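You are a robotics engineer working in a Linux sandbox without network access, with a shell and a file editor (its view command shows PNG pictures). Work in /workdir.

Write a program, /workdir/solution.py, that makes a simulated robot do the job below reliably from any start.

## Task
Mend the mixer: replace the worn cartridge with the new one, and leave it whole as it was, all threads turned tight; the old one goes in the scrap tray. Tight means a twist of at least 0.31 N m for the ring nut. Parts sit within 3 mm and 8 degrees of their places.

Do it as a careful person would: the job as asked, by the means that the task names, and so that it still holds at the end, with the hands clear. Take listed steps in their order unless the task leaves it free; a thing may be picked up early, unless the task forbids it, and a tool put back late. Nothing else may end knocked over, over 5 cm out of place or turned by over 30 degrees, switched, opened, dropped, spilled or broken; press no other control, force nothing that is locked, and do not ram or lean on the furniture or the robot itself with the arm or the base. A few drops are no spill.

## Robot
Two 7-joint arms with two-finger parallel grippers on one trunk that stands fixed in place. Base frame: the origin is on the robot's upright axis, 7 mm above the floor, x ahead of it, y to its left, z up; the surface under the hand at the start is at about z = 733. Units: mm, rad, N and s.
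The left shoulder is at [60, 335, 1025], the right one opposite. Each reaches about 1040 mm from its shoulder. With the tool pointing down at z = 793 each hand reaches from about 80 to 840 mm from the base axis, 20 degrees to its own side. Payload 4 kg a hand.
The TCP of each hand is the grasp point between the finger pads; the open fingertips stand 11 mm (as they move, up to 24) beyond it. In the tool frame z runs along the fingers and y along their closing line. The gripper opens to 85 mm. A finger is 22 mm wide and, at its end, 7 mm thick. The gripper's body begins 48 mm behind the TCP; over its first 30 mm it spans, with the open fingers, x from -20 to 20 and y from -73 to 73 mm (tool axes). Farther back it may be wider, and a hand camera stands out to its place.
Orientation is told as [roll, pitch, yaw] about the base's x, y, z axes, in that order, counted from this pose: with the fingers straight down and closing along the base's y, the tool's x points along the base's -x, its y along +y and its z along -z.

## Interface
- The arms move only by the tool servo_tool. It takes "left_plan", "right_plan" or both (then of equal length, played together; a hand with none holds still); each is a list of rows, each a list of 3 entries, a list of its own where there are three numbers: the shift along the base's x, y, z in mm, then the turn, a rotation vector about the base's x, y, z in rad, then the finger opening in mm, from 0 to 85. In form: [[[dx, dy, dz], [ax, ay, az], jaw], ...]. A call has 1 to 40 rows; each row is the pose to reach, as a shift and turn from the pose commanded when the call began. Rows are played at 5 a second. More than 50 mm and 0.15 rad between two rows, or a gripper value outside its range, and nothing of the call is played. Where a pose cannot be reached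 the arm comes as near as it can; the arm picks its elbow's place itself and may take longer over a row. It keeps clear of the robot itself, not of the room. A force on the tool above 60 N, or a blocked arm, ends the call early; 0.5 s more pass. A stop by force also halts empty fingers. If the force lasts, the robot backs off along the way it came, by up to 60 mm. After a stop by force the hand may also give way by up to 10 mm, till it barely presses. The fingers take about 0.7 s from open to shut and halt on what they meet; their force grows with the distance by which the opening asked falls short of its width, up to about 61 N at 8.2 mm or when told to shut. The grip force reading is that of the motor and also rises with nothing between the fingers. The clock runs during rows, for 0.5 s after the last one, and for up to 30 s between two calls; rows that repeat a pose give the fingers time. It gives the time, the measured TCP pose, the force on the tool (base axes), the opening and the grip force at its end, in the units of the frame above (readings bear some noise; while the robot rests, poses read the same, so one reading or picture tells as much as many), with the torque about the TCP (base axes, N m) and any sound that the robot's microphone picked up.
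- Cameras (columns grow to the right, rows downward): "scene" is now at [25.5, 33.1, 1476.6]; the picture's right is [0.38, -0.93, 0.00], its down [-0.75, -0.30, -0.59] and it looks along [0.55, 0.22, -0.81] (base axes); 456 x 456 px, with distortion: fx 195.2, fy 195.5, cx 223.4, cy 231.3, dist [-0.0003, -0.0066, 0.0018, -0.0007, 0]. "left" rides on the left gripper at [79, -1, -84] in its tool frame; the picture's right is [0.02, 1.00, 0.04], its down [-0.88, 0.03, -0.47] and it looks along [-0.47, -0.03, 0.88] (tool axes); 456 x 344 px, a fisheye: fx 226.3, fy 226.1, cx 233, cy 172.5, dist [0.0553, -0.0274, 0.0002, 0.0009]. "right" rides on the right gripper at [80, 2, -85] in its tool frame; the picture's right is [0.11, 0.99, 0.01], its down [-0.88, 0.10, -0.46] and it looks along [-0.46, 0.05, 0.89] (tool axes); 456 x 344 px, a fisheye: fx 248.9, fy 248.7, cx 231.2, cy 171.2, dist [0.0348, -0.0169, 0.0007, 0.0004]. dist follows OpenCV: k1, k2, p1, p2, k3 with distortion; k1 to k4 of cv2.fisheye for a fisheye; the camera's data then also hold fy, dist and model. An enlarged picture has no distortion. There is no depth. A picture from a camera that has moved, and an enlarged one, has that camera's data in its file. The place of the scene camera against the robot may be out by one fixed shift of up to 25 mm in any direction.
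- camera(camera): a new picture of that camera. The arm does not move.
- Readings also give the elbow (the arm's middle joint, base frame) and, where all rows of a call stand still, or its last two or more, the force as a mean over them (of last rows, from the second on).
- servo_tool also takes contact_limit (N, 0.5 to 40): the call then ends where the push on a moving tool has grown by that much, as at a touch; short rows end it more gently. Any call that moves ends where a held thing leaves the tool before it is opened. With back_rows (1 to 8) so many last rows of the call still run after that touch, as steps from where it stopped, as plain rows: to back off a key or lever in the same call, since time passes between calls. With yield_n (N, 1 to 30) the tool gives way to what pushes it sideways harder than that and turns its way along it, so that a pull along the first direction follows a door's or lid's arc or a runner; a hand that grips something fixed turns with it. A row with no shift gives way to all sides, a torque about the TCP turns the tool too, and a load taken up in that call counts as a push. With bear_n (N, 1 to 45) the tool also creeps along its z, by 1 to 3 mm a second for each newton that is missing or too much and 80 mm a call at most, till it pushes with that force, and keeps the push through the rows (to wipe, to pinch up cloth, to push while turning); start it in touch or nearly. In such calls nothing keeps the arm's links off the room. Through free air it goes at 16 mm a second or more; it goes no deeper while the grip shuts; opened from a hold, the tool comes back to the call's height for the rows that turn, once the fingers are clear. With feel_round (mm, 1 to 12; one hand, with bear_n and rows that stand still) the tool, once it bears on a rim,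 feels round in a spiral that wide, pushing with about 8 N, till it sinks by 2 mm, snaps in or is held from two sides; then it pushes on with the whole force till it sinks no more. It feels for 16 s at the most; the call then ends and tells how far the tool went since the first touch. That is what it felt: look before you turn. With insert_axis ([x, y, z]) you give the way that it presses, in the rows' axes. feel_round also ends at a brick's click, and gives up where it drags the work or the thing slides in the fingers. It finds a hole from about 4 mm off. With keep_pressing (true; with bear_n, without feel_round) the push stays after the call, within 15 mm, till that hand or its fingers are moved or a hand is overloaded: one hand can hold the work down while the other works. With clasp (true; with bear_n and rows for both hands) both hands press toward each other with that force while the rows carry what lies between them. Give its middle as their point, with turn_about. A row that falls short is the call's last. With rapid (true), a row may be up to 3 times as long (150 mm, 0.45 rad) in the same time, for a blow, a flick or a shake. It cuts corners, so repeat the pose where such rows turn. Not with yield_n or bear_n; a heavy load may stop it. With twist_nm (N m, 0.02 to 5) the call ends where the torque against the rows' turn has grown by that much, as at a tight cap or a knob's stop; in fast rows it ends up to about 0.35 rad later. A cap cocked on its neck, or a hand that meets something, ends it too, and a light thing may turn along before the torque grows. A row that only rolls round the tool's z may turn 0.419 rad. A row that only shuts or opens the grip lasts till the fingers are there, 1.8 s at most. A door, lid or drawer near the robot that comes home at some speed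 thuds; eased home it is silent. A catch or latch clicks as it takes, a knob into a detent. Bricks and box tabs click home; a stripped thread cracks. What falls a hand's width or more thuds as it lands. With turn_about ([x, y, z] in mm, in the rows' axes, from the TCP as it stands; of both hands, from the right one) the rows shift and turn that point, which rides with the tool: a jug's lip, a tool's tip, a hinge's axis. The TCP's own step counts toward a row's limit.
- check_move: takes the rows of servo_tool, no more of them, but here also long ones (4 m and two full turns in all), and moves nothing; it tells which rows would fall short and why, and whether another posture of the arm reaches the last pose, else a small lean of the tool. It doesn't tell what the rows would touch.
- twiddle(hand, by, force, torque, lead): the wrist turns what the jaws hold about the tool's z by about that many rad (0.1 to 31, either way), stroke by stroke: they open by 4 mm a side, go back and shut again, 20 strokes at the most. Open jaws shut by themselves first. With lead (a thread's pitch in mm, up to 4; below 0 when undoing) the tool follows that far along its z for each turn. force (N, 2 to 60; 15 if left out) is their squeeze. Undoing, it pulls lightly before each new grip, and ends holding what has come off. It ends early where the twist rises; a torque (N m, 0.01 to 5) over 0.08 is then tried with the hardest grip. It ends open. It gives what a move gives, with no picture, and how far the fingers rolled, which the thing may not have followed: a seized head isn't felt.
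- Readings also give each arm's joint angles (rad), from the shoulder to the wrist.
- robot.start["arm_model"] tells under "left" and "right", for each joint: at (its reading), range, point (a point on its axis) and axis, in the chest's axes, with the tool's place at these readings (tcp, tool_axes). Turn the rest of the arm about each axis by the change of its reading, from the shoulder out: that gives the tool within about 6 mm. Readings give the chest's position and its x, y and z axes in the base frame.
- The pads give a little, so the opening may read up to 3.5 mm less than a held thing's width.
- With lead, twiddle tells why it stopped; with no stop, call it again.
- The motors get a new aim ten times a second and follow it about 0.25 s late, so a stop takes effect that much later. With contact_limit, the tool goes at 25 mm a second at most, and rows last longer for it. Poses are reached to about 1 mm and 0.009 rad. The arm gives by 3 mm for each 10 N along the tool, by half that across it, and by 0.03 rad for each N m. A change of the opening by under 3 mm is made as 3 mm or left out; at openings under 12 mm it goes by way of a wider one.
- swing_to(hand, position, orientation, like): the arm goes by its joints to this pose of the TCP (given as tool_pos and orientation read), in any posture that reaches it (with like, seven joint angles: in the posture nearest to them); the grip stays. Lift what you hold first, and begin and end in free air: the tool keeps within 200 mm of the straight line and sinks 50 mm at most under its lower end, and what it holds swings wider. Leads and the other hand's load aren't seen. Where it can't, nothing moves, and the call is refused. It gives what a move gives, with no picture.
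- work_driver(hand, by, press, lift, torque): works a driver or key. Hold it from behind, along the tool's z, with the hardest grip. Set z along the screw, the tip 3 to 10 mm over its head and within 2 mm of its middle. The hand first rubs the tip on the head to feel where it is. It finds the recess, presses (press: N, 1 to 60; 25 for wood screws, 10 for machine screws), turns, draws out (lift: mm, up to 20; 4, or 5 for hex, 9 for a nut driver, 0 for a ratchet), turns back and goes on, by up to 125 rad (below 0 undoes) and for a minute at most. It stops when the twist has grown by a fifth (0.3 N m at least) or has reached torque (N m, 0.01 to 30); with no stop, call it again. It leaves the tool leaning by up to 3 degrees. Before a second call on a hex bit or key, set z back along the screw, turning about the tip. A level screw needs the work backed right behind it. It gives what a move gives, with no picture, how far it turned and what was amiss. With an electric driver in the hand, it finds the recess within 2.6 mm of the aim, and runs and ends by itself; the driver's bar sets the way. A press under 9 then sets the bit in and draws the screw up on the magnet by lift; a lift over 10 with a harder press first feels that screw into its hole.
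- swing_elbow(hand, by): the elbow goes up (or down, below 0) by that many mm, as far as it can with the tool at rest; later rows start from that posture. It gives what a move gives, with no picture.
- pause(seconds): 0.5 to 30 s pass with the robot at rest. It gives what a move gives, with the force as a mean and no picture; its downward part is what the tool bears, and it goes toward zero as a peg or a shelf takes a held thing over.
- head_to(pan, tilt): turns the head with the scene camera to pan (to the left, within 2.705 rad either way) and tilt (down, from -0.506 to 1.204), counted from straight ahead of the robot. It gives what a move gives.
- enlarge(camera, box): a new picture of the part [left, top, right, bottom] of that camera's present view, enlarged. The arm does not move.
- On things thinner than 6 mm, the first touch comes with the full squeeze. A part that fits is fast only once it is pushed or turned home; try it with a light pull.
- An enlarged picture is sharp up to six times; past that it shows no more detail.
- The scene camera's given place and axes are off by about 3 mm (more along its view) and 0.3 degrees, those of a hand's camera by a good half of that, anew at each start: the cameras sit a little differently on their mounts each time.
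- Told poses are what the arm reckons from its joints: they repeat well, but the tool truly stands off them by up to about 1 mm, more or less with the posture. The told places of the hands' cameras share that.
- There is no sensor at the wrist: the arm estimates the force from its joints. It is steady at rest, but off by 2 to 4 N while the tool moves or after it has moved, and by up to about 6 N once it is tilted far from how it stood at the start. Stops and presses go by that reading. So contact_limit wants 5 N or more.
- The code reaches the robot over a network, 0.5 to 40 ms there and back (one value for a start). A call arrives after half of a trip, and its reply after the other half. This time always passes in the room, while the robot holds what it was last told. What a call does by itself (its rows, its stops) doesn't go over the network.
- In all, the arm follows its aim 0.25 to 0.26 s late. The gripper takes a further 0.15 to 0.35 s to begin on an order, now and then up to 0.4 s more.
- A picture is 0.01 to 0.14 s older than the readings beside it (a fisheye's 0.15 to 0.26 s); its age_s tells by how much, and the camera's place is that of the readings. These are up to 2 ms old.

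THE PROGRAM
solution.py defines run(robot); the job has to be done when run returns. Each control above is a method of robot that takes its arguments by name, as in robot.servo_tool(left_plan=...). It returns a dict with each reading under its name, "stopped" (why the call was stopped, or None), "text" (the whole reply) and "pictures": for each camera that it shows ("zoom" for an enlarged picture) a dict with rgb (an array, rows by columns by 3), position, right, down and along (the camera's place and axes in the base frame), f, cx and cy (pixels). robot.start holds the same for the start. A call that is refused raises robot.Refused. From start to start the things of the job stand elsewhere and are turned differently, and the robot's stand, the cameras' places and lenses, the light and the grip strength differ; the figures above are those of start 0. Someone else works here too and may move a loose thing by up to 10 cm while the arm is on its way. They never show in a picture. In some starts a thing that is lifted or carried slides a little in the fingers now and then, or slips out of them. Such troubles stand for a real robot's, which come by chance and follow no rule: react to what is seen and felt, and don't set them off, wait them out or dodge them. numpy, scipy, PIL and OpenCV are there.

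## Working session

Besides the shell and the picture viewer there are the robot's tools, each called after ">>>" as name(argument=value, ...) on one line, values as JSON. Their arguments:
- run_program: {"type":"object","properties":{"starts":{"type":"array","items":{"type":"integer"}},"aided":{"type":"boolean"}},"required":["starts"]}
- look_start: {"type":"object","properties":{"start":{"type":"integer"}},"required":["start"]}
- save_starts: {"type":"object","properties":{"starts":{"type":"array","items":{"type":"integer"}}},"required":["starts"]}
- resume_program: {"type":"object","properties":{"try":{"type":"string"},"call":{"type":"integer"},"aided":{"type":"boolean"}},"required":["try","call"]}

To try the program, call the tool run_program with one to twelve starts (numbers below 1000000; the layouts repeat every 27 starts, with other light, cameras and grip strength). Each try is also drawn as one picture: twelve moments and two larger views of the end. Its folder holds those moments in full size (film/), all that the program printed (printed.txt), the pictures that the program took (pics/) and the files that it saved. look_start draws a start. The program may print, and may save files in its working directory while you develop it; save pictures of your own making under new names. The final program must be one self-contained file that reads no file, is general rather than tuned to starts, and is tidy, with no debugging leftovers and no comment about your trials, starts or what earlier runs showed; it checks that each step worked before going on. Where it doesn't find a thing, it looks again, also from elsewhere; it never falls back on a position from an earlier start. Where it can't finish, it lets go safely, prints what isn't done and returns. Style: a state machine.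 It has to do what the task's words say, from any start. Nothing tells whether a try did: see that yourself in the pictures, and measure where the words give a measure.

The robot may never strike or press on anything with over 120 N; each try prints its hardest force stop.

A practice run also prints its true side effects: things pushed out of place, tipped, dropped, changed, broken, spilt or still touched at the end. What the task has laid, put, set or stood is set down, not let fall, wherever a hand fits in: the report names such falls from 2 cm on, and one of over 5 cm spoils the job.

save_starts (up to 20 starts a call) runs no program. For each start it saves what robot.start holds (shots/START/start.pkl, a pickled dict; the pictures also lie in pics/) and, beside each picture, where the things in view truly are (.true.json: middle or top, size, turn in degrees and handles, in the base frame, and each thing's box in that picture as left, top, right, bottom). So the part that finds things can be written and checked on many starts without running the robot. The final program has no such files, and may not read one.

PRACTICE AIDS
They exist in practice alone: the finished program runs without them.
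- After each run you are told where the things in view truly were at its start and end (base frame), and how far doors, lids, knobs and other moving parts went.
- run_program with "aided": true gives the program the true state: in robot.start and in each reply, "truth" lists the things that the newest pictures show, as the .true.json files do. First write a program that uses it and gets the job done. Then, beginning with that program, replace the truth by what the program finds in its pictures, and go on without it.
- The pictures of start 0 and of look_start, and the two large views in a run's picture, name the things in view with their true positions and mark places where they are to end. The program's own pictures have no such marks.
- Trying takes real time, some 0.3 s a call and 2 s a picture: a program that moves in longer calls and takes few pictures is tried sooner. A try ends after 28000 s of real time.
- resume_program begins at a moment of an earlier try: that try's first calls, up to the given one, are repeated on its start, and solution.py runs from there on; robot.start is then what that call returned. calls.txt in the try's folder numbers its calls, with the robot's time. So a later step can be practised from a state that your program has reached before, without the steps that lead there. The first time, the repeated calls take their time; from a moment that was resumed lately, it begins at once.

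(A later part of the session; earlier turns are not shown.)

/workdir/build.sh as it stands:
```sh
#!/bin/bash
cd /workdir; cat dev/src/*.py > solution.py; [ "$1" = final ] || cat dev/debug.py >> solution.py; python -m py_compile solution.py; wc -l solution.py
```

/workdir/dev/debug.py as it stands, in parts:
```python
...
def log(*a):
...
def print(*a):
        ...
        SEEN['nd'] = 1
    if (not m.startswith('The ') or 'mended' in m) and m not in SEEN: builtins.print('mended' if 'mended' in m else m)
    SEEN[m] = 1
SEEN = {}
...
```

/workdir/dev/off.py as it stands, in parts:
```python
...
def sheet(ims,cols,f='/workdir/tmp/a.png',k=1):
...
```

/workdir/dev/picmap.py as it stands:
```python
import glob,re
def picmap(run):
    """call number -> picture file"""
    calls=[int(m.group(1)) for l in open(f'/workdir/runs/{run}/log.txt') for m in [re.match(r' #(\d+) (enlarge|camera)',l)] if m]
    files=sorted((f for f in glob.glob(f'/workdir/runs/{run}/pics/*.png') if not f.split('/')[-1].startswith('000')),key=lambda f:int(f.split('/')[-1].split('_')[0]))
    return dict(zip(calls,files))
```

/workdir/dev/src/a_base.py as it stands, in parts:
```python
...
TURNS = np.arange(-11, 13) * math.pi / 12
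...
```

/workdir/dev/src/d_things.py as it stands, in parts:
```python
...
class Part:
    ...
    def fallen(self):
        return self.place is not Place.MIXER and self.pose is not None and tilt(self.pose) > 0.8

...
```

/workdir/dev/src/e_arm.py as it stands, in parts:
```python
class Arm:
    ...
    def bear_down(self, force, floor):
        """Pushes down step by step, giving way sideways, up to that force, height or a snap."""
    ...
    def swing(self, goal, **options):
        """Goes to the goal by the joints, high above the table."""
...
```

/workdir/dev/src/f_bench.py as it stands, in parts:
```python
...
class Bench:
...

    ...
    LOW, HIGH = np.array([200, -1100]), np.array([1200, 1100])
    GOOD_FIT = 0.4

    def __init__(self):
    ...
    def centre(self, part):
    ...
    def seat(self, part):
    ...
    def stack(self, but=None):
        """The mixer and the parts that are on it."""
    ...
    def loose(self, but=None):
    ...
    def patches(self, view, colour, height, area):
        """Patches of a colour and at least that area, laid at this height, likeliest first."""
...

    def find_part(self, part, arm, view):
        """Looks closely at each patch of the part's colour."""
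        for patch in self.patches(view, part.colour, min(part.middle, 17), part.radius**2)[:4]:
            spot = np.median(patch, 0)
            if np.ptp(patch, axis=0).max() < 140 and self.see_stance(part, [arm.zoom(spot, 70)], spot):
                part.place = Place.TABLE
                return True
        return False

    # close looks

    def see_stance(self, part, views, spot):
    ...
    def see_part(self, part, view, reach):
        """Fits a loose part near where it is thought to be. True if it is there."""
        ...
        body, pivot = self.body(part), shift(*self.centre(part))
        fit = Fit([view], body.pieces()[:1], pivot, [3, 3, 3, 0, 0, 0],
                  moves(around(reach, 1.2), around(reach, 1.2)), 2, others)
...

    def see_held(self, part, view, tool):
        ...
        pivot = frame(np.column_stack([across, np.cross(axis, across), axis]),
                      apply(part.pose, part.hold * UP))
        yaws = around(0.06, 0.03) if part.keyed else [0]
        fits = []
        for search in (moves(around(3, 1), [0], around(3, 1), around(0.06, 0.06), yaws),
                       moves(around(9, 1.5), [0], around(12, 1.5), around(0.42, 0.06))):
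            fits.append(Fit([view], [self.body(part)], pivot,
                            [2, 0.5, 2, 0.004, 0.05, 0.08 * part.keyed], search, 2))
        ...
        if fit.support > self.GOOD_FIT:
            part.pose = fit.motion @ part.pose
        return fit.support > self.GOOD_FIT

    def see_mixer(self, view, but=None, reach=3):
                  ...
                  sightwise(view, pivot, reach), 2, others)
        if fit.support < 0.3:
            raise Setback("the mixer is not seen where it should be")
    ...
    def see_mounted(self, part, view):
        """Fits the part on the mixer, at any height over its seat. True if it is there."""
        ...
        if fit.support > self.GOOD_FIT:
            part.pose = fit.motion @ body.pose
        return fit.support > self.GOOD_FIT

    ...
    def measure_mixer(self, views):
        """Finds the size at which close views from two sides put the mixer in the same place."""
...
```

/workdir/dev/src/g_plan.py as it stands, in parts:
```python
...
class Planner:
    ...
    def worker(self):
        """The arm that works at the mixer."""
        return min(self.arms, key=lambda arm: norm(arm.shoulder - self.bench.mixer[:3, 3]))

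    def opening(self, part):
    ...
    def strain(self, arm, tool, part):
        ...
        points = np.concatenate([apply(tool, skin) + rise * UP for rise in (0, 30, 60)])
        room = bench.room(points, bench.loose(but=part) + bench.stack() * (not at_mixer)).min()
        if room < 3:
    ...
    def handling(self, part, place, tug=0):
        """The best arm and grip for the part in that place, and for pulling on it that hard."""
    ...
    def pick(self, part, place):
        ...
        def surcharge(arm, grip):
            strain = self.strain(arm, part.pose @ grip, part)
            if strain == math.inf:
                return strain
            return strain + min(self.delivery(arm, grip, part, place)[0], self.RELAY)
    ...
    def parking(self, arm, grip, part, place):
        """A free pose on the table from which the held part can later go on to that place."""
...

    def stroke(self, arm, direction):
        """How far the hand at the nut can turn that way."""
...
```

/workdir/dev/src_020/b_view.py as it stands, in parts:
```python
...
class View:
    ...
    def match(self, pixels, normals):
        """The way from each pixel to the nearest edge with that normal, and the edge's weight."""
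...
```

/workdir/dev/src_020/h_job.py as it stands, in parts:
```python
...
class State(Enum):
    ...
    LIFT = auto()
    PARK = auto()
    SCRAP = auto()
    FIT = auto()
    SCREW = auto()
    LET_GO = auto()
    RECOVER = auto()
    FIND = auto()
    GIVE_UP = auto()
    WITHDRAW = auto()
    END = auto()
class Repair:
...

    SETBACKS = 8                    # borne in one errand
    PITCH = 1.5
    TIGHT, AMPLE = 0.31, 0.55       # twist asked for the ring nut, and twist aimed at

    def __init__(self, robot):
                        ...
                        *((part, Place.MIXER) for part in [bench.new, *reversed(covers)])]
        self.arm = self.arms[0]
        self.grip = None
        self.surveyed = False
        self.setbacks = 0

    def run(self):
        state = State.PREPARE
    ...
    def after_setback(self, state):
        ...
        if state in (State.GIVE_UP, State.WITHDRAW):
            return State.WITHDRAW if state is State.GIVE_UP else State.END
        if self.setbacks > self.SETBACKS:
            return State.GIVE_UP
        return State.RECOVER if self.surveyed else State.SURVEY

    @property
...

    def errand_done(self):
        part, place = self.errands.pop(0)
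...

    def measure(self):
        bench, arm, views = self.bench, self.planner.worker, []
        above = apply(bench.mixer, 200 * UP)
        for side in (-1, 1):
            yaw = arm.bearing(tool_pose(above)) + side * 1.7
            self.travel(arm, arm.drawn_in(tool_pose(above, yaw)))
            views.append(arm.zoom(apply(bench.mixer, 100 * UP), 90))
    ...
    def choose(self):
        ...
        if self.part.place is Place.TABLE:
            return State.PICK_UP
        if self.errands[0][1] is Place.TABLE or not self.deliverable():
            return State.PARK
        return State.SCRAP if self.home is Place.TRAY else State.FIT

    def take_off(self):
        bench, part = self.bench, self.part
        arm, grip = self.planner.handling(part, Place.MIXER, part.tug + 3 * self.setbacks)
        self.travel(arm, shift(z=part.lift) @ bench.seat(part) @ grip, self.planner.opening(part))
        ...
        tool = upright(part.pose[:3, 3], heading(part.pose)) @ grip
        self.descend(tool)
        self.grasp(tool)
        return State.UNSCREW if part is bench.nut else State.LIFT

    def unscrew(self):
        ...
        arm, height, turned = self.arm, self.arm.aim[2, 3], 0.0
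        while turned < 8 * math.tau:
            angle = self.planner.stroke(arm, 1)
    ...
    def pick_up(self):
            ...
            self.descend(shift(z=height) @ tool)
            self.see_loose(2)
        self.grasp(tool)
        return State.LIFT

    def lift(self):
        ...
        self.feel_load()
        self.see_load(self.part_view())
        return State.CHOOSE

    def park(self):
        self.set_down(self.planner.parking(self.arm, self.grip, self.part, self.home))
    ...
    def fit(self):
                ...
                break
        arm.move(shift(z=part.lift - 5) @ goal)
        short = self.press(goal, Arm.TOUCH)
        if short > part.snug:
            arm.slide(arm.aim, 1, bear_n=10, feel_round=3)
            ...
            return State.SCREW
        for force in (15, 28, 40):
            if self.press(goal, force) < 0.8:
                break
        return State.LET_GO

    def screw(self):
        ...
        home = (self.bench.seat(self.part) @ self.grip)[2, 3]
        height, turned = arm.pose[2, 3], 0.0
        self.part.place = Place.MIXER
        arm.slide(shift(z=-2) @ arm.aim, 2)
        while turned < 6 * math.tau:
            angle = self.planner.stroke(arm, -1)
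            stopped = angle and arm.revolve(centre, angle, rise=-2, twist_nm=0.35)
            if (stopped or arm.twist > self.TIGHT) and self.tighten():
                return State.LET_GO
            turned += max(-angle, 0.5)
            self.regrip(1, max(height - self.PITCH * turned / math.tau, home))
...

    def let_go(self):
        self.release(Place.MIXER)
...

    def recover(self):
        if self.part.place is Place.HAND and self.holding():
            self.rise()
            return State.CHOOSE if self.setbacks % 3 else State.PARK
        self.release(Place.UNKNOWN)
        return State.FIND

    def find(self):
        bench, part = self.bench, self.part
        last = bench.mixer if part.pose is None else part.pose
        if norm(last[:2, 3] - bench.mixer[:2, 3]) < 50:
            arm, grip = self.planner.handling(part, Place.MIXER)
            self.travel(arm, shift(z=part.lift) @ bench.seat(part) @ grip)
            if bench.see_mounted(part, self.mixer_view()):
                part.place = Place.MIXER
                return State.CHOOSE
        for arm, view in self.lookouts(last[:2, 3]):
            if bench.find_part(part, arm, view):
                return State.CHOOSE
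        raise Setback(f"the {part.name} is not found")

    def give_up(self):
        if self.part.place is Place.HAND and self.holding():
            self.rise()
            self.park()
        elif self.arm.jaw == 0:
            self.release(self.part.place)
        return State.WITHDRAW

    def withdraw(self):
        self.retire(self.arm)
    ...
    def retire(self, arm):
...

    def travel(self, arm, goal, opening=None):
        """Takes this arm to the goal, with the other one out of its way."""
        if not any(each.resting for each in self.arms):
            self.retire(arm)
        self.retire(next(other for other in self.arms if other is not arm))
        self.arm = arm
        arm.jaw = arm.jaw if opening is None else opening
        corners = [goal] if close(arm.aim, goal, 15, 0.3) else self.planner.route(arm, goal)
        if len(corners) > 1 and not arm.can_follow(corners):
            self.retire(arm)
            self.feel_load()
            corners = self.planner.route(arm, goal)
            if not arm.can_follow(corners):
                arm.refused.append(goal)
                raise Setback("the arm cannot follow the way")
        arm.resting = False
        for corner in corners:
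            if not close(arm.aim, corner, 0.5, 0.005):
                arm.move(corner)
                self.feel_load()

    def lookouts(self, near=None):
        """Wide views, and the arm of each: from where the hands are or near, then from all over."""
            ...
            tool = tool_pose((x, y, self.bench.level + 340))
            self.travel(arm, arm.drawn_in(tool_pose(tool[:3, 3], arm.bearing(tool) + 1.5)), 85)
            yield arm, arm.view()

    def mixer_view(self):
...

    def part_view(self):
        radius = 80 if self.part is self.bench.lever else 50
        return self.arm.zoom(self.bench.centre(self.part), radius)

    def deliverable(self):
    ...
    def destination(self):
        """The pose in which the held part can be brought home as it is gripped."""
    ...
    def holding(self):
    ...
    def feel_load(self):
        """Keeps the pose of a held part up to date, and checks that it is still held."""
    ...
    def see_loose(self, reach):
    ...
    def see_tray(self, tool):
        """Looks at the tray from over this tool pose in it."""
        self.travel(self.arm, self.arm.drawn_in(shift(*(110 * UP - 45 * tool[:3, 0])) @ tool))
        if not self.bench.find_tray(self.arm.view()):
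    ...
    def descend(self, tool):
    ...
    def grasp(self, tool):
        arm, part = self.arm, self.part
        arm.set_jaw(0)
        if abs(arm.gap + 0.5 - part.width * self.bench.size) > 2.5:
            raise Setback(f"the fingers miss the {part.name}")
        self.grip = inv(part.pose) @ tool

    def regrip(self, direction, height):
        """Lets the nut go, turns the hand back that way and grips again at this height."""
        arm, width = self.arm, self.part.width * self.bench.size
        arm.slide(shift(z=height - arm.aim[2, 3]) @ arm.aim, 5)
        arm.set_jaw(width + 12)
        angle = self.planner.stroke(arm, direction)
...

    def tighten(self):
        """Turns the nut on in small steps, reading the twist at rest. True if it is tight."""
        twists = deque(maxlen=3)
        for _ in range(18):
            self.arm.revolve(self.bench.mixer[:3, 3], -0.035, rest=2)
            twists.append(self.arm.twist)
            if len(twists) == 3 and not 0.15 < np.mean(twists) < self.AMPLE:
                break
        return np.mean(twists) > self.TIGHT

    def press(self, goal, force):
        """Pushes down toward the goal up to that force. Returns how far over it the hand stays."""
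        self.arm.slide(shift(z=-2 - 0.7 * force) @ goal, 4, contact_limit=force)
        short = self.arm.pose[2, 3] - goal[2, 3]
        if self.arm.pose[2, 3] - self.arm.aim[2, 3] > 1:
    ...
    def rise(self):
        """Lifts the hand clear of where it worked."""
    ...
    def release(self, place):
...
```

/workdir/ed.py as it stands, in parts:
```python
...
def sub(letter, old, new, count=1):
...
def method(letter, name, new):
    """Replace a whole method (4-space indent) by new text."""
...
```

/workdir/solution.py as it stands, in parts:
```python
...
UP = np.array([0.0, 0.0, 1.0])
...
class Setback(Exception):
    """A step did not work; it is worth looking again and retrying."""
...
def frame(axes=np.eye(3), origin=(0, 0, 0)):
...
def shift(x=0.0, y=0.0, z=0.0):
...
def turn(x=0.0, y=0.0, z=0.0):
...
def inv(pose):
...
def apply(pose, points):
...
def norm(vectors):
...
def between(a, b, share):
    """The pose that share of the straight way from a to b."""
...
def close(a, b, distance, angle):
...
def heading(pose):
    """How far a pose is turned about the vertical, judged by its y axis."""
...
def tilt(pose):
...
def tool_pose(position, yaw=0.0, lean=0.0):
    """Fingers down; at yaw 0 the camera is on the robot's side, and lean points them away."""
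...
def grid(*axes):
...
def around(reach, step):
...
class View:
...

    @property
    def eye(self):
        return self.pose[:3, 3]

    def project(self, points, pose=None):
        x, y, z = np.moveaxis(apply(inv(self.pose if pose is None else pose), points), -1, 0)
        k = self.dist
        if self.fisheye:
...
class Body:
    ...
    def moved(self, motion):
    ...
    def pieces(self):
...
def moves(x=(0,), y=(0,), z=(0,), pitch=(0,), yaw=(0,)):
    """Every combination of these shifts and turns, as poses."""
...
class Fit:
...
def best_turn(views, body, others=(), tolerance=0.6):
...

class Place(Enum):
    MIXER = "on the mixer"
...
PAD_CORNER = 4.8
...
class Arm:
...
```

View /workdir/tmp/a.png

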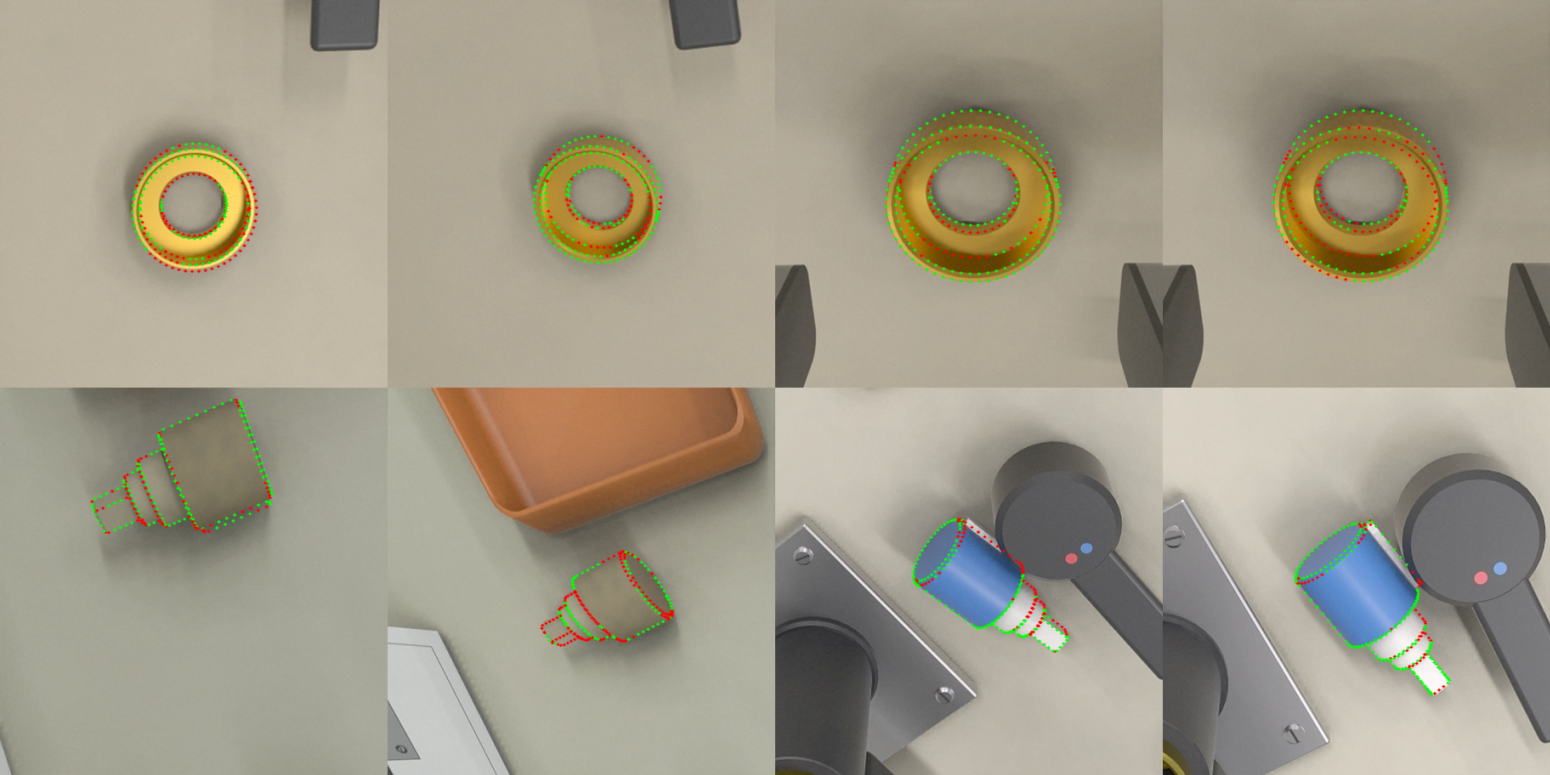

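```bash
cd /workdir && python - <<'E'
from ed import *
method('f','find_part','''
    def find_part(self, part, arm, view):
        """Looks closely at each patch of the part's colour."""
        for patch in self.patches(view, part.colour, min(part.middle, 17), part.radius**2)[:4]:
            if np.ptp(patch, axis=0).max() < 140:
                spot = np.median(patch, 0)
                if self.see_stance(part, [arm.zoom(spot, 70)], spot, 28):
                    part.place = Place.TABLE
                    return True
        return False
''')
method('f','see_stance','''
    def see_stance(self, part, views, spot, reach):
        """Fits the part near this spot upright, upside down and on its side. True if it is there."""
        def attempt(height, tip, yaw):
            pivot = shift(*spot[:2], self.level + height * self.size)
            pose = pivot @ turn(z=yaw) @ turn(y=tip) @ shift(z=-part.middle * self.size)
            fits = [Fit([view], self.body(part, pose).pieces()[:1], pivot,
                        [3, 3, 3, 0.05, 0.05, 0.15], search, 2.5, others) for view in views]
            return np.mean([fit.support for fit in fits]), fits[-1].motion @ pose

        others = self.stack() + self.loose(but=part)
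        search = moves(around(reach, 1.5), around(reach, 1.5))
        stances = [(part.middle, 0, 0), (part.middle, math.pi, 0),
                   *((part.radius, math.pi / 2, yaw) for yaw in TURNS)]
        support, pose = max((attempt(*stance) for stance in stances), key=first)
        if support > self.FAIR_FIT:
            part.pose = best_turn(views[-1:], self.body(part, pose), others) if part.keyed else pose
        return support > self.FAIR_FIT
''')
sub('f','    GOOD_FIT = 0.4\n','    FAIR_FIT, GOOD_FIT = 0.3, 0.4\n')
sub('f','if fit.support < 0.3:','if fit.support < self.FAIR_FIT:')
sub('f','pivot, [3, 3, 3, 0, 0, 0],','pivot, [3, 3, 3, 0, 0, 0.1 * part.fallen],')
sub('f','''                      apply(part.pose, part.hold * UP))
        yaws =''','''                      apply(part.pose, part.hold * UP))
        squared = pivot @ turn(x=math.asin(closing @ axis))     # by the pads
        body = self.body(part).moved(squared @ inv(pivot))
        yaws =''')
sub('f','''            fits.append(Fit([view], [self.body(part)], pivot,''','''            fits.append(Fit([view], [body], squared,''')
sub('f','''            part.pose = fit.motion @ part.pose
''','''            part.pose = fit.motion @ body.pose
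''')
# planner
sub('g','''        room = bench.room(points, bench.loose(but=part)''','''        points[:, 2] = np.maximum(points[:, 2], bench.level + 9)    # low floors do not count
        room = bench.room(points, bench.loose(but=part)''')
method('g','grips','''
    def grip(self, part, pose, yaw, lean, fallen=False):
        """The grip with the ends of the pads on the part, from above with that yaw and lean."""
        height, width = (part.foot, 2 * part.radius) if fallen else (part.hold, part.waist)
        point = apply(pose, height * self.bench.size * UP)
        point[2] += (11 - PAD_CORNER) * abs(math.sin(lean))
        depth = fingertip(width * self.bench.size) - PAD_CORNER
        return inv(pose) @ tool_pose(point, yaw, lean) @ shift(z=-depth)

    def grips(self, part, pose):
        """(cost, grip) of the ways to hold the part there; cheapest is upright, facing the key."""
        fallen = tilt(pose) > FALLEN
        facing = heading(pose) if abs(pose[2, 2]) > 0.95 else math.atan2(pose[1, 2], pose[0, 2])
        for twist, lean in grid(TURNS, around(0.9, 0.15)):
            grip = self.grip(part, pose, facing + math.pi + twist, lean, fallen)
            lengthwise, crosswise, axial = np.abs(grip[:3, 1])
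            on_handle = part is self.bench.lever and (crosswise if fallen else lengthwise) > 0.55
            over_top = fallen and grip[2, 2] < -0.1
            if axial < 0.15 and not on_handle and not over_top:
                yield 0.4 * abs(twist) + 8 * abs(lean), grip
''')
sub('d','''class Place(Enum):''','''FALLEN = 0.8                        # the tilt beyond which a part no longer counts as standing


class Place(Enum):''')
sub('d','''        return self.place is not Place.MIXER and self.pose is not None and tilt(self.pose) > 0.8''','''        return self.pose is not None and tilt(self.pose) > FALLEN''')
sub('g','''            if strain == math.inf:
                return strain''','''            if strain == math.inf or part.fallen:
                return strain''')
sub('g','''    def stroke(self, arm, direction):''','''    def meeting(self, giver, held, part):
        """The part's pose at a hand-over, its top toward the other hand, and that hand's grip."""
        tool = (shift(480, 0, self.bench.level + 320) @ turn(x=giver.outward * math.pi / 2)
                @ tool_pose((0, 0, 0), math.pi))
        grips = [self.grip(part, np.eye(4), heading(held) + side * math.pi / 2, 0)
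                 for side in (-1, 1)]
        grip = max(grips, key=lambda grip: (tool @ inv(grip) @ held @ giver.mount)[2, 3])
        return tool @ inv(grip), grip

    def viewpoint(self, arm, point, side):
        """The lowest clear tool pose over the point with the camera on that side."""
        others = self.bench.stack() + self.bench.loose()
        for above in point + np.outer(np.arange(0, 400, 20), UP):
            tool = arm.drawn_in(tool_pose(above, arm.bearing(tool_pose(above)) + side * 1.7))
            if self.bench.room(apply(tool, hand_skin(85)), others).min() > 20:
                break
        return tool

    def stroke(self, arm, direction):''')
sub('g','''        return min(self.arms, key=lambda arm: norm(arm.shoulder - self.bench.mixer[:3, 3]))
''','''        return self.nearest(self.bench.mixer[:3, 3])

    def nearest(self, point):
        return min(self.arms, key=lambda arm: norm(arm.shoulder - point))
''')
# job
sub('h','''    PARK = auto()
''','''    HAND_OVER = auto()
    PARK = auto()
''')
sub('h','''    LET_GO = auto()
''','''    SNAP = auto()
    LET_GO = auto()
''')
sub('h','''    GIVE_UP = auto()
''','''    INSPECT = auto()
    GIVE_UP = auto()
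''')
sub('h','''    SETBACKS = 8                    # borne in one errand
''','''    SETBACKS, ROUNDS = 10, 50       # borne in one errand
''')
sub('h','''        self.setbacks = 0

    def run''','''        self.setbacks = self.rounds = 0

    def run''')
sub('h','''        self.setbacks = 0
        return State.CHOOSE''','''        self.setbacks = self.rounds = 0
        return State.CHOOSE''')
sub('h','''    def errand_done(self):''','''    @property
    def other_arm(self):
        return next(arm for arm in self.arms if arm is not self.arm)

    def errand_done(self):''')
method('h','measure','''
    def measure(self):
        self.bench.measure_mixer(self.side_views(apply(self.bench.mixer, 100 * UP), 100, 90))
        self.surveyed = True
        return State.CHOOSE
''')
sub('h','''            return State.WITHDRAW
        if self.part.place is Place.MIXER:''','''            return State.WITHDRAW
        self.rounds += 1
        if self.rounds > self.ROUNDS:
            return State.GIVE_UP
        if self.part.place is Place.MIXER:''')
sub('h','''            return State.PICK_UP
        if self.errands''','''            return State.PICK_UP
        if self.part.fallen:
            return State.HAND_OVER
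        if self.errands''')
sub('h','part.tug + 3 * self.setbacks)','part.tug * (1 + self.setbacks / 2))')
sub('h','''    def park(self):''','''    def hand_over(self):
        """Rights a part that was picked up lying: the other hand takes it from its top side."""
        giver, taker, part = self.arm, self.other_arm, self.part
        pose, grip = self.planner.meeting(giver, self.grip, part)
        self.retire(giver)
        try:
            taker.set_jaw(85)
            taker.swing(pose @ grip @ shift(z=-140))
            giver.swing(pose @ self.grip)
            self.feel_load()
            taker.move(part.pose @ grip @ shift(z=-50))
            self.bench.see_part(part, taker.zoom(self.bench.centre(part), 60), 4)
            taker.slide(part.pose @ grip, 5, contact_limit=12)
            self.grasp(taker, part.waist)
            self.arm, self.grip = taker, grip
            giver.set_jaw(85)
        finally:
            empty = self.other_arm
            if not empty.resting:
                empty.slide(empty.aim @ shift(z=-140), 20)
            self.retire(empty)
            self.retire(self.arm)
        self.feel_load()
        return State.PARK

    def park(self):''')
method('h','grasp','''
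    def grasp(self, arm, width):
        arm.set_jaw(0)
        if not -3 < arm.gap - width * self.bench.size < 2 + 2 * self.part.fallen:
            raise Setback(f"the fingers miss the {self.part.name}")
''')
sub('h','''        self.descend(tool)
        self.grasp(tool)
''','''        self.descend(tool)
        self.grasp(arm, part.width)
        self.grip = inv(part.pose) @ tool
''')
sub('h','''            self.see_loose(2)
        self.grasp(tool)
''','''            self.see_loose(2)
        self.grasp(arm, part.width)
        self.grip = inv(part.pose) @ tool
''')
sub('h','''        arm.set_jaw(0)
        if abs(arm.gap - width) > 3:
            raise Setback("the fingers miss the ring nut")
''','''        self.grasp(arm, self.part.width)
''')
sub('h','''        arm, width = self.arm, self.part.width * self.bench.size
''','''        arm = self.arm
''')
sub('h','arm.set_jaw(width + 12)','arm.set_jaw(self.part.width * self.bench.size + 12)')
sub('h','''            giver.set_jaw(85)
        finally:
            empty = self.other_arm
''','''        finally:
            empty = self.other_arm
            empty.set_jaw(85)
''')
sub('h','''        arm.move(shift(z=part.lift - 5) @ goal)
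''','''        arm.move(shift(z=part.lift - 5) @ goal)
        arm.heard = ""
''')
sub('h','''        for force in (15, 28, 40):
            if self.press(goal, force) < 0.8:
                break
        return State.LET_GO
''','''        arm.bear_down(part.push, goal[2, 3] - 4)
        return State.SNAP if part is bench.dome and "snap" not in arm.heard else State.LET_GO
''')
sub('h','''        height, turned = arm.pose[2, 3], 0.0
        self.part.place = Place.MIXER''','''        height, turned, stops = arm.pose[2, 3], 0.0, 0
        self.part.place = Place.MIXER''')
sub('h','''            if (stopped or arm.twist > self.TIGHT) and self.tighten():
                return State.LET_GO
''','''            stops = stops + 1 if stopped else 0
            if (stopped or arm.twist > self.TIGHT) and (self.tighten() or stops > 3):
                return State.LET_GO
''')
sub('h','while turned < 6 * math.tau:','while turned < 8 * math.tau:')
sub('h','''    def let_go(self):''','''    def snap(self):
        """Presses the dome home with the fingertips on its top, where they cannot slip."""
        arm, held = self.arm, self.arm.aim
        self.release(Place.MIXER)
        arm.set_jaw(30 * self.bench.size)
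        self.press(shift(z=18) @ held, Arm.TOUCH)
        arm.bear_down(50, held[2, 3] + 10)
        if "snap" not in arm.heard and self.setbacks < 2:
            raise Setback(f"the {self.part.name} does not snap home")
        return State.LET_GO

    def let_go(self):''')
method('h','recover','''
    def recover(self):
        if self.part.place is Place.HAND:
            self.part.pose = self.arm.pose @ inv(self.grip)
            if self.holding():
                self.rise()
                return State.CHOOSE if self.setbacks % 3 or self.part.fallen else State.PARK
        self.release(Place.UNKNOWN)
        return State.FIND
''')
method('h','find','''
    def find(self):
        bench, part = self.bench, self.part
        last = bench.mixer if part.pose is None else part.pose
        if norm(last[:2, 3] - bench.mixer[:2, 3]) < 50:
            arm, grip = self.planner.handling(part, Place.MIXER)
            self.travel(arm, shift(z=part.lift) @ bench.seat(part) @ grip, 85)
            if bench.see_mounted(part, self.mixer_view()):
                part.place = Place.MIXER
                return State.CHOOSE
        for arm, view in self.lookouts(last[:2, 3]):
            if bench.find_part(part, arm, view):
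                return State.INSPECT
        part.pose = None
        raise Setback(f"the {part.name} is not found")

    def inspect(self):
        """Makes sure, from close by, which way up a part lies that has been found again."""
        spot = self.bench.centre(self.part)
        if not self.bench.see_stance(self.part, self.side_views(spot, 70, self.span), spot, 9):
            raise Setback(f"the {self.part.name} is not seen from close by")
        return State.CHOOSE
''')
method('h','travel','''
    def travel(self, arm, goal, opening=None):
        """Takes this arm to the goal, with the other one out of its way."""
        self.arm = arm
        if not any(each.resting for each in self.arms):
            self.retire(arm)
        self.retire(self.other_arm)
        arm.jaw = arm.jaw if opening is None else opening
        corners = [goal] if close(arm.aim, goal, 15, 0.3) else self.planner.route(arm, goal)
        if len(corners) > 1 and not arm.can_follow(corners):
            self.retire(arm)
            self.feel_load()
            corners = self.planner.route(arm, goal)
            if not arm.can_follow(corners):
                arm.refused.append(goal)
                raise Setback("the arm cannot follow the way")
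        arm.resting = False
        for corner in corners:
            if not close(arm.aim, corner, 0.5, 0.005):
                arm.move(corner)
                self.feel_load()
''')
sub('h','''            self.travel(arm, arm.drawn_in(tool_pose(tool[:3, 3], arm.bearing(tool) + 1.5)), 85)
            yield arm, arm.view()
''','''            yaw = arm.bearing(tool) + (1.5 if self.setbacks % 4 < 2 else -1.5)
            self.travel(arm, arm.drawn_in(tool_pose(tool[:3, 3], yaw)), 85)
            yield arm, arm.view()

    def side_views(self, point, height, radius):
        """Close views of the point from two sides, with the hand at least that high over it."""
        arm, views = self.planner.nearest(point), []
        for side in (-1, 1):
            self.travel(arm, self.planner.viewpoint(arm, point + height * UP, side), 85)
            views.append(arm.zoom(point, radius))
        return views
''')
method('h','part_view','''
    def part_view(self):
        return self.arm.zoom(self.bench.centre(self.part), self.span)
''')
sub('h','''    @property
    def other_arm(self):''','''    @property
    def span(self):
        """The radius that a picture of the present part has to take in."""
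        return 80 if self.part is self.bench.lever else 50

    @property
    def other_arm(self):''')
sub('h','taker.zoom(self.bench.centre(part), 60), 4)','taker.zoom(self.bench.centre(part), self.span), 4)')
sub('h','self.arm.drawn_in(shift(*(110 * UP - 45 * tool[:3, 0])) @ tool))','self.arm.drawn_in(tool @ shift(-55, 0, -125)))')
method('h','tighten','''
    def tighten(self):
        """Turns the nut on in small steps, reading the twist at rest. True if it is tight."""
        twists = []
        for _ in range(14):
            self.arm.revolve(self.bench.mixer[:3, 3], -0.035, rest=2)
            twists.append(self.arm.twist)
            peak = np.mean(sorted(twists)[-3:])     # pads that slip give an uneven twist
            if len(twists) >= 3 and not 0.15 < peak < self.AMPLE:
                break
        if peak > self.TIGHT:
            print(f"The ring nut has taken a twist of {peak:.2f} N m.")
        return peak > self.TIGHT
''')
sub('h','TIGHT, AMPLE = 0.31, 0.55       # twist asked for the ring nut, and twist aimed at','TIGHT, AMPLE = 0.36, 0.6        # twist that the ring nut must be felt to take, and that aimed at')
sub('h','twist_nm=0.35)','twist_nm=self.TIGHT)')
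E
python - <<'E'
s=open('/workdir/dev/debug.py').read()
s=s.replace("if (not m.startswith('The ') or 'mended' in m) and m not in SEEN: builtins.print('mended' if 'mended' in m else m)","if 'mended' in m or m.startswith('Not done'): builtins.print('mended' if 'mended' in m else m[:50])")
open('/workdir/dev/debug.py','w').write(s)
open('/workdir/dev/drop.py','w').write('''
# ==== dev only: let parts fall on purpose, to practise the recovery ====
import random
DROPPED = {}
def _drop_wrap(name):
    f = getattr(Repair, name)
    def g(s):
        rng = DROPPED.setdefault('rng', random.Random(int(s.bench.level * 1e4) + SEED))
        part, arm = s.part, s.arm
        if part.name not in DROPPED and part.name.split()[-1] in WHICH:
            DROPPED[part.name] = 1
            if name == 'park': goal = shift(z=25) @ s.planner.parking(arm, s.grip, part, s.home) @ s.grip
            else: goal = shift(z=part.lift) @ s.destination() @ s.grip
            c = s.planner.route(arm, goal)
            arm.move(c[0])
            p = between(c[0], c[1], rng.uniform(*SHARE))
            if rng.random() < TILT:
                arm.move(shift(z=40) @ arm.aim)
                p = arm.drawn_in(shift(z=40) @ p); b = arm.bearing(p); a = rng.uniform(0.3, 0.8)
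                p = frame((turn(a * math.sin(b), -a * math.cos(b), 0) @ tool_pose(p[:3, 3], heading(p)))[:3, :3], p[:3, 3])
            arm.move(p); log('DROP', part.name)
            arm.set_jaw(85); arm.set_jaw(85); log('DROPPED', part.name); arm.jaw = 0; arm.gap = 0
            s.feel_load()
        return f(s)
    setattr(Repair, name, g)
for _n in ('park', 'scrap', 'fit'): _drop_wrap(_n)
''')
E
./build.sh; cat dev/drop.py >> solution.py; echo "SEED=1; WHICH='lever ring cover nut cartridge'; SHARE=(0.5,1); TILT=0.7" >> solution.py; python -m pyflakes solution.py 2>&1 | head
```

```text
1851 solution.py
python3.13: No module named pyflakes
```

>>> run_program(starts=[0,1,2,3,4,6], aided=true)

```text
start 0: the program ran to its end; ended at 726 s after 406 calls; force stops 0; side effects: none; picture: runs/024_start0/film.png
truly, at the start (base frame, mm): new cartridge middle [726.0, 388.0, 769.0], turned -31.0 degrees; mixer lever middle [646.0, 460.0, 868.0], turned -84.0 degrees; dome cover middle [649.0, 429.0, 840.0], turned -84.0 degrees; scrap tray top [511.0, 220.0, 737.0], turned -85.0 degrees; scrap tray middle [511.0, 220.0, 746.0], turned -85.0 degrees
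truly, at the end (base frame, mm): new cartridge middle [726.0, 388.0, 769.0], turned -31.0 degrees; stop ring middle [502.0, 425.0, 737.0], turned -87.0 degrees; mixer lever middle [451.0, 242.0, 751.0], turned 134.0 degrees; ring nut middle [649.0, 429.0, 838.0], turned -84.0 degrees; dome cover middle [649.0, 429.0, 840.0], turned -84.0 degrees; worn cartridge middle [649.0, 427.0, 841.0], turned -84.0 degrees; scrap tray top [514.0, 194.0, 737.0], turned -71.0 degrees
Not done: putting the stop ring on the table (now

start 1: the program ran to its end; ended at 1413 s after 704 calls; force stops 0; side effects: none; picture: runs/024_start1/film.png
truly, at the start (base frame, mm): new cartridge middle [731.0, 19.0, 783.0], turned -36.0 degrees; mixer lever middle [691.0, 154.0, 879.0], turned -87.0 degrees; dome cover middle [692.0, 124.0, 852.0], turned -87.0 degrees; scrap tray top [699.0, -256.0, 752.0], turned -137.0 degrees
truly, at the end (base frame, mm): new cartridge middle [693.0, 122.0, 853.0], turned -87.0 degrees; stop ring middle [692.0, 123.0, 868.0], turned 146.0 degrees; mixer lever middle [691.0, 154.0, 880.0], turned -87.0 degrees; dome cover middle [692.0, 124.0, 852.0], turned -36.0 degrees; worn cartridge middle [701.0, -255.0, 787.0], turned 17.0 degrees; scrap tray top [699.0, -256.0, 752.0], turned -137.0 degrees
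mended

start 2: the program ran to its end; ended at 1443 s after 686 calls; force stops 0; side effects: mixer cartridge on the floor; mixer stop on the floor; mixer nut was dropped, not set down; mixer lever was dropped, not set down; mixer cartridge was dropped, not set down; picture: runs/024_start2/film.png
truly, at the start (base frame, mm): new cartridge middle [595.0, 191.0, 784.0], turned -109.0 degrees; mixer lever middle [695.0, 291.0, 884.0], turned -91.0 degrees; dome cover middle [694.0, 260.0, 856.0], turned -91.0 degrees; scrap tray top [695.0, -48.0, 752.0], turned -85.0 degrees; scrap tray middle [695.0, -48.0, 762.0], turned -85.0 degrees
truly, at the end (base frame, mm): new cartridge middle [58.0, -312.0, 23.0], turned -112.0 degrees; mixer lever middle [610.0, 132.0, 763.0], turned 128.0 degrees; ring nut middle [693.0, 352.0, 754.0], turned 54.0 degrees; dome cover middle [544.0, 307.0, 758.0], turned -117.0 degrees; worn cartridge middle [693.0, -46.0, 788.0], turned 104.0 degrees; scrap tray top [696.0, -48.0, 752.0], turned -85.0 degrees
solution.py:1842: UserWarning: Gimbal lock detected. Setting third angle to zero since it is not possible to uniquely determine all angles.
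  return f(s)
Not done: putting the new cartridge on the mixer (

start 3: the program ran to its end; ended at 895 s after 371 calls; force stops 0; side effects: mixer worn was dropped, not set down; mixer stop was dropped, not set down; picture: runs/024_start3/film.png
truly, at the start (base frame, mm): new cartridge middle [571.0, -33.0, 778.0], turned 13.0 degrees; mixer lever middle [701.0, 96.0, 874.0], turned -96.0 degrees; dome cover middle [698.0, 66.0, 847.0], turned -96.0 degrees; scrap tray top [581.0, -167.0, 747.0], turned -170.0 degrees; scrap tray middle [581.0, -167.0, 756.0], turned -170.0 degrees
truly, at the end (base frame, mm): new cartridge middle [571.0, -34.0, 778.0], turned 13.0 degrees; stop ring middle [595.0, 134.0, 748.0], turned 175.0 degrees; mixer lever middle [620.0, 111.0, 758.0], turned -104.0 degrees; ring nut middle [637.0, 33.0, 755.0], turned 154.0 degrees; dome cover middle [567.0, 25.0, 754.0], turned 5.0 degrees; worn cartridge middle [581.0, -108.0, 774.0], turned -68.0 degrees; scrap tray top [581.0, -166.0, 747.0], turned -170.0 degrees
Not done: putting the worn cartridge in the scrap

start 4: the program ran to its end; ended at 911 s after 377 calls; force stops 0; side effects: mixer worn was dropped, not set down; mixer dome was dropped, not set down; picture: runs/024_start4/film.png
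truly, at the start (base frame, mm): new cartridge middle [698.0, 134.0, 779.0], turned 69.0 degrees; mixer lever middle [600.0, 260.0, 874.0], turned -91.0 degrees; dome cover middle [600.0, 230.0, 847.0], turned -91.0 degrees; scrap tray top [642.0, 12.0, 748.0], turned -172.0 degrees
truly, at the end (base frame, mm): 
Not done: putting the worn cartridge in the scrap

start 6: the program ran to its end; ended at 887 s after 362 calls; force stops 0; side effects: mixer stop on the floor; mixer worn was dropped, not set down; mixer nut was dropped, not set down; picture: runs/024_start6/film.png
truly, at the start (base frame, mm): new cartridge middle [728.0, -106.0, 770.0], turned -142.0 degrees; mixer lever middle [628.0, -72.0, 870.0], turned -84.0 degrees; dome cover middle [632.0, -103.0, 842.0], turned -84.0 degrees; scrap tray top [692.0, -292.0, 738.0], turned -44.0 degrees
truly, at the end (base frame, mm): new cartridge middle [728.0, -106.0, 770.0], turned -142.0 degrees; mixer lever middle [533.0, -308.0, 749.0], turned 113.0 degrees; ring nut middle [537.0, -162.0, 741.0], turned 119.0 degrees; dome cover middle [496.0, -90.0, 744.0], turned -79.0 degrees; worn cartridge middle [634.0, -307.0, 760.0], turned -72.0 degrees; scrap tray top [691.0, -292.0, 738.0], turned -44.0 degrees
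Not done: putting the worn cartridge in the scrap
```

```bash
cd /workdir && cat > story.py <<'E'
import sys,re,glob
# compact story of a run: drops with true landing, states, setbacks
for run in sys.argv[1:]:
  for d in sorted(glob.glob(f'/workdir/runs/{run}*')):
    L=open(d+'/log.txt').read().split('\n'); T={}; out=[]; last=None
    for l in L:
        m=re.match(r' +T (.*?) \[(.*?)\] (\S+) (\S+)',l)
        if m: T[m.group(1).replace('mixer ','')]=(m.group(2).replace('.0','').replace(' ',''),m.group(4))
        m=re.match(r'== (\w+) (.*) call (\d+)',l)
        if m:
            st,part,c=m.groups()
            if st=='inspect': out.append(f'insp@{c}{T.get(part)}'.replace("'",''))
            elif st=='hand_over': out.append(f'HAND@{c}')
            elif st=='nudge': out.append(f'NUDGE@{c}')
        if l.startswith('DROPPED'): out.append('\n  DROP '+l[8:]+str(T.get(l[8:])).replace("'",''))
        if l.startswith('PRINT Setback'):
            t=l[17:].replace('the ','').replace(part,'~')[:58]
            if 'RECOVER' in t or 'slipped' not in t: out.append('"' if t==last else f'[{t}@{c}]')
            last=t
        if l.startswith('PRINT The') and 'twist' in l: out.append('Tz'+l[-9:-5])
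        if 'Traceback' in l: out.append('CRASH')
    print(d.split('/')[-1],' '.join(out))
E
python story.py 024
```

```text
024_start0 
  DROP lever(451,242,751, 3) insp@41(451,242,751, 3) 
  DROP stop ring(502,425,737, 180) insp@70(502,425,737, 180) [INSPECT: ~ is not seen from close by@70] [FIND: ~ is not found@80] " insp@181(502,425,737, 180) [INSPECT: ~ is not seen from close by@181] [FIND: ~ is not found@192] " " insp@336(502,425,737, 180) [INSPECT: ~ is not seen from close by@336] [FIND: ~ is not found@347] insp@396(502,425,737, 180) [INSPECT: ~ is not seen from close by@396]
024_start1 
  DROP lever(482,-2,763, 180) insp@40(482,-2,763, 180) 
  DROP stop ring(629,117,964, 33) insp@77(629,117,964, 33) 
  DROP dome cover(692,124,852, 0) insp@107(692,124,852, 0) 
  DROP ring nut(692,124,850, 0) insp@174(692,124,850, 0) 
  DROP worn cartridge(692,123,853, 0) insp@207(692,123,853, 0) HAND@229 
  DROP new cartridge(731,19,783, 0) insp@318(731,19,783, 0) HAND@340 Tz0.91 HAND@479 [HAND_OVER: it found no way there; nothing moved@479] HAND@488 " HAND@495 [PICK_UP: ~ is not seen where it should be@557] insp@568(629,117,964, 33) [INSPECT: ~ is not seen from close by@568] insp@601(629,117,964, 33) HAND@650
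024_start2 
  DROP lever(610,132,763, 0) insp@40(610,132,763, 0) 
  DROP stop ring(284,-353,73, 42) insp@71(1096,-1286,22, 78) 
  DROP dome cover(544,307,758, 0) insp@101(544,307,758, 0) 
  DROP ring nut(693,352,754, 0) insp@179(693,352,754, 0) 
  DROP worn cartridge(481,170,765, 90) insp@208(481,170,765, 90) [PICK_UP: no hand gets at ~@217] insp@224(481,170,765, 90) HAND@247 [HAND_OVER: it found no way there; nothing moved@247] HAND@261 " [PARK: stopped in row 17 (left hand): held thing left tool;@269] insp@279(472,144,784, 0) [PICK_UP: ~ is not seen where it should be@320] insp@333(601,57,763, 90) HAND@355 
  DROP new cartridge(58,-312,23, 90) insp@394(58,-312,23, 90) [INSPECT: ~ is not seen from close by@394] [FIND: ~ is not found@404] insp@492(58,-312,23, 90) [INSPECT: ~ is not seen from close by@492] insp@517(58,-312,23, 90) " [FIND: ~ is not found@528] insp@617(58,-312,23, 90) [INSPECT: ~ is not seen from close by@617] insp@642(58,-312,23, 90) " insp@659(58,-312,23, 90) " insp@676(58,-312,23, 90) "
024_start3 
  DROP lever(619,109,758, 180) insp@39(619,109,758, 180) 
  DROP stop ring(595,134,748, 180) insp@71(595,134,748, 180) 
  DROP dome cover(567,25,754, 180) insp@103(567,25,754, 180) 
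  DROP ring nut(637,33,755, 166) insp@173(637,33,755, 166) [TAKE_OFF: ~ is not seen on mixer@184] 
  DROP worn cartridge(581,-108,774, 73) insp@216(581,-108,774, 73) [INSPECT: ~ is not seen from close by@216] insp@236(581,-108,774, 73) " insp@252(581,-108,774, 73) " insp@270(581,-108,774, 73) " insp@289(581,-108,774, 73) " insp@306(581,-108,774, 73) " insp@322(581,-108,774, 73) " insp@340(581,-108,774, 73) " insp@360(581,-108,774, 73) "
024_start4 
  DROP lever(543,18,759, 180) insp@38(543,18,759, 180) 
  DROP stop ring(544,244,752, 160) insp@70(544,244,752, 160) [INSPECT: ~ is not seen from close by@70] insp@92(544,244,752, 160) 
  DROP dome cover(512,184,754, 0) insp@121(512,184,754, 0) 
  DROP ring nut(488,295,914, 0) insp@190(488,295,914, 0) 
  DROP worn cartridge(600,230,848, 1) insp@220(600,230,848, 1) [PICK_UP: no hand gets at ~@231] insp@239(600,230,848, 1) [INSPECT: ~ is not seen from close by@239] insp@255(600,230,848, 1) " insp@270(600,230,848, 1) " insp@286(600,230,848, 1) " insp@303(600,230,848, 1) " insp@319(600,230,848, 1) " insp@334(600,230,848, 1) " insp@350(600,230,848, 1) " insp@367(600,230,848, 1) "
024_start6 
  DROP lever(533,-308,749, 0) insp@40(533,-308,749, 0) 
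  DROP stop ring(-592,15,8, 90) insp@78(-2204,825,-2, 0) 
  DROP dome cover(496,-90,744, 0) insp@108(496,-90,744, 0) 
  DROP ring nut(537,-162,741, 180) insp@175(537,-162,741, 180) 
  DROP worn cartridge(634,-307,760, 80) insp@205(634,-307,760, 80) [INSPECT: ~ is not seen from close by@205] insp@222(634,-307,760, 80) " insp@238(634,-307,760, 80) " insp@253(634,-307,760, 80) " insp@270(634,-307,760, 80) " insp@287(634,-307,760, 80) " insp@303(634,-307,760, 80) " insp@318(634,-307,760, 80) " insp@335(634,-307,760, 80) " insp@352(634,-307,760, 80) "
```

```bash
cd /workdir && cat > after.py <<'E'
import sys,glob,os
# after.py cols scale run:call:n ...  -> montage of the first n fit pictures from that call on
fs=[]
for a in sys.argv[3:]:
    run,c,n=a.split(':')
    al=sorted(glob.glob(f'/workdir/runs/{run.replace("_","_start")}/fit_*.jpg'),key=lambda f:int(f.split('_')[-1][:-4]))
    fs+=[f for f in al if int(f.split('_')[-1][:-4])>=int(c)][:int(n)]
os.system(f'python /workdir/mont.py /workdir/tmp/a.png {sys.argv[1]} {sys.argv[2]} '+' '.join(fs))
E
python - <<'E'
import sys; sys.path.insert(0,'/workdir/dev')
from picmap import picmap
import os
fs=[]
for run,c in [(0,70),(2,71),(3,216),(4,239),(6,205),(6,78)]:
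    pm=picmap(f'024_start{run}'); ks=[k for k in pm if k>=c][:3]; fs+=[pm[k] for k in ks]
os.system('python mont.py tmp/a.png 6 0.56 '+' '.join(fs))
E
```

```text
(no output)
```

View /workdir/tmp/a.png

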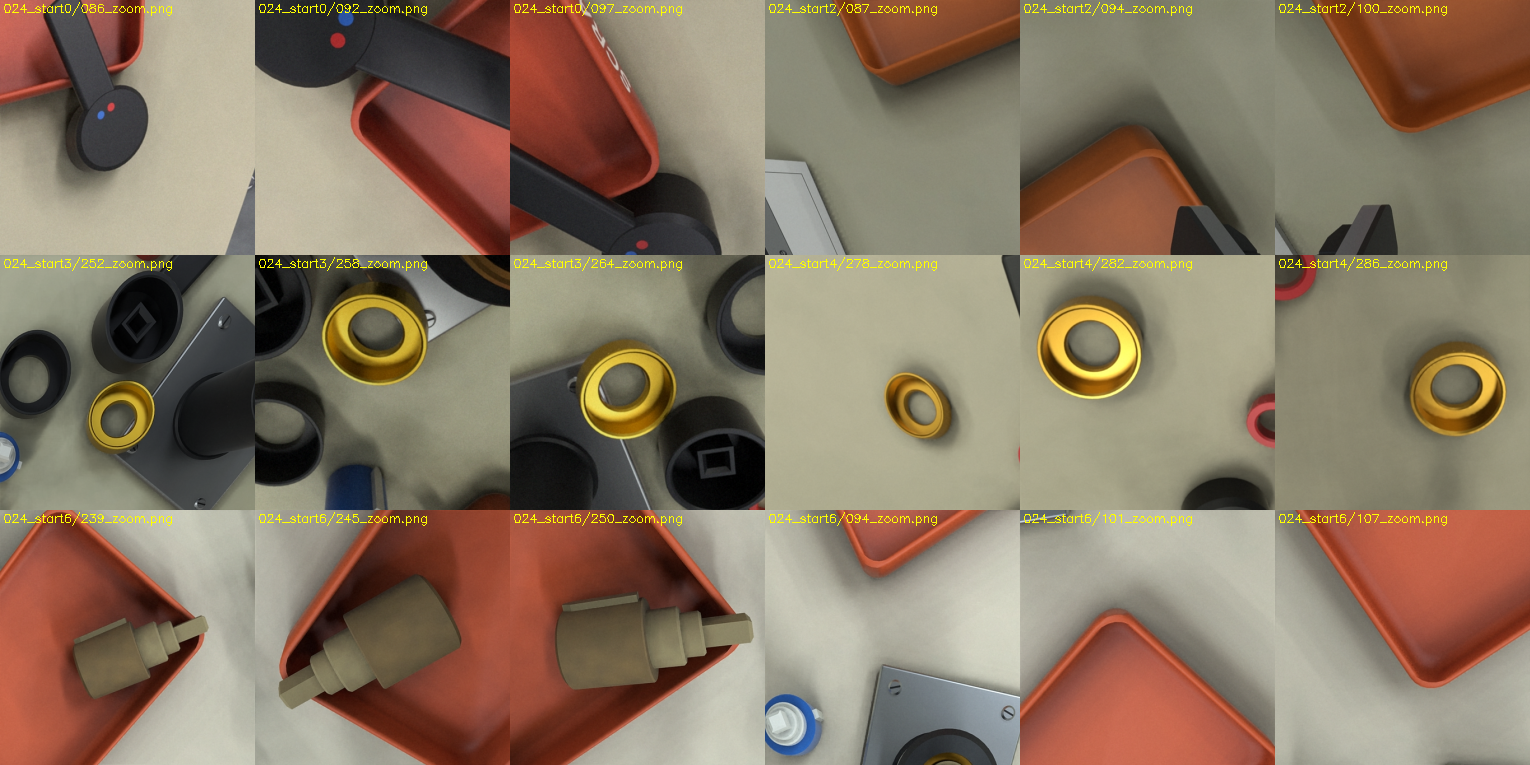

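```bash
cd /workdir && python - <<'E'
import sys; sys.path.insert(0,'/workdir/dev')
from picmap import picmap
from off import *
import os,re
ims=[]
def crop(f,k):
    im=cv2.imread(f); h=im.shape[0]; c=int(h*(1-k)/2); im=im[c:h-c,c:h-c]
    im=(255*(cv2.resize(im,(380,380),interpolation=cv2.INTER_CUBIC)/255)**0.6).astype(np.uint8)
    cv2.putText(im,f[-27:-9],(3,14),0,0.45,(0,255,255),1); return im
for run,c,k in [('024_start3',72,.45),('024_start4',93,.45),('024_start3',104,.75),('024_start2',102,.75),('024_start3',40,.6)]:
    pm=picmap(run); ks=[q for q in pm if q>=c][:2]; ims+=[crop(pm[q],k) for q in ks]
for run in ('020_start3','020_start4'):
    c=int(re.search(r'== pick_up stop ring call (\d+)',open(f'runs/{run}/log.txt').read()).group(1))
    pm=picmap(run); ims.append(crop(pm[[q for q in pm if q>c][0]],.45))
sheet(ims,4)
E
```

```text
(no output)
```

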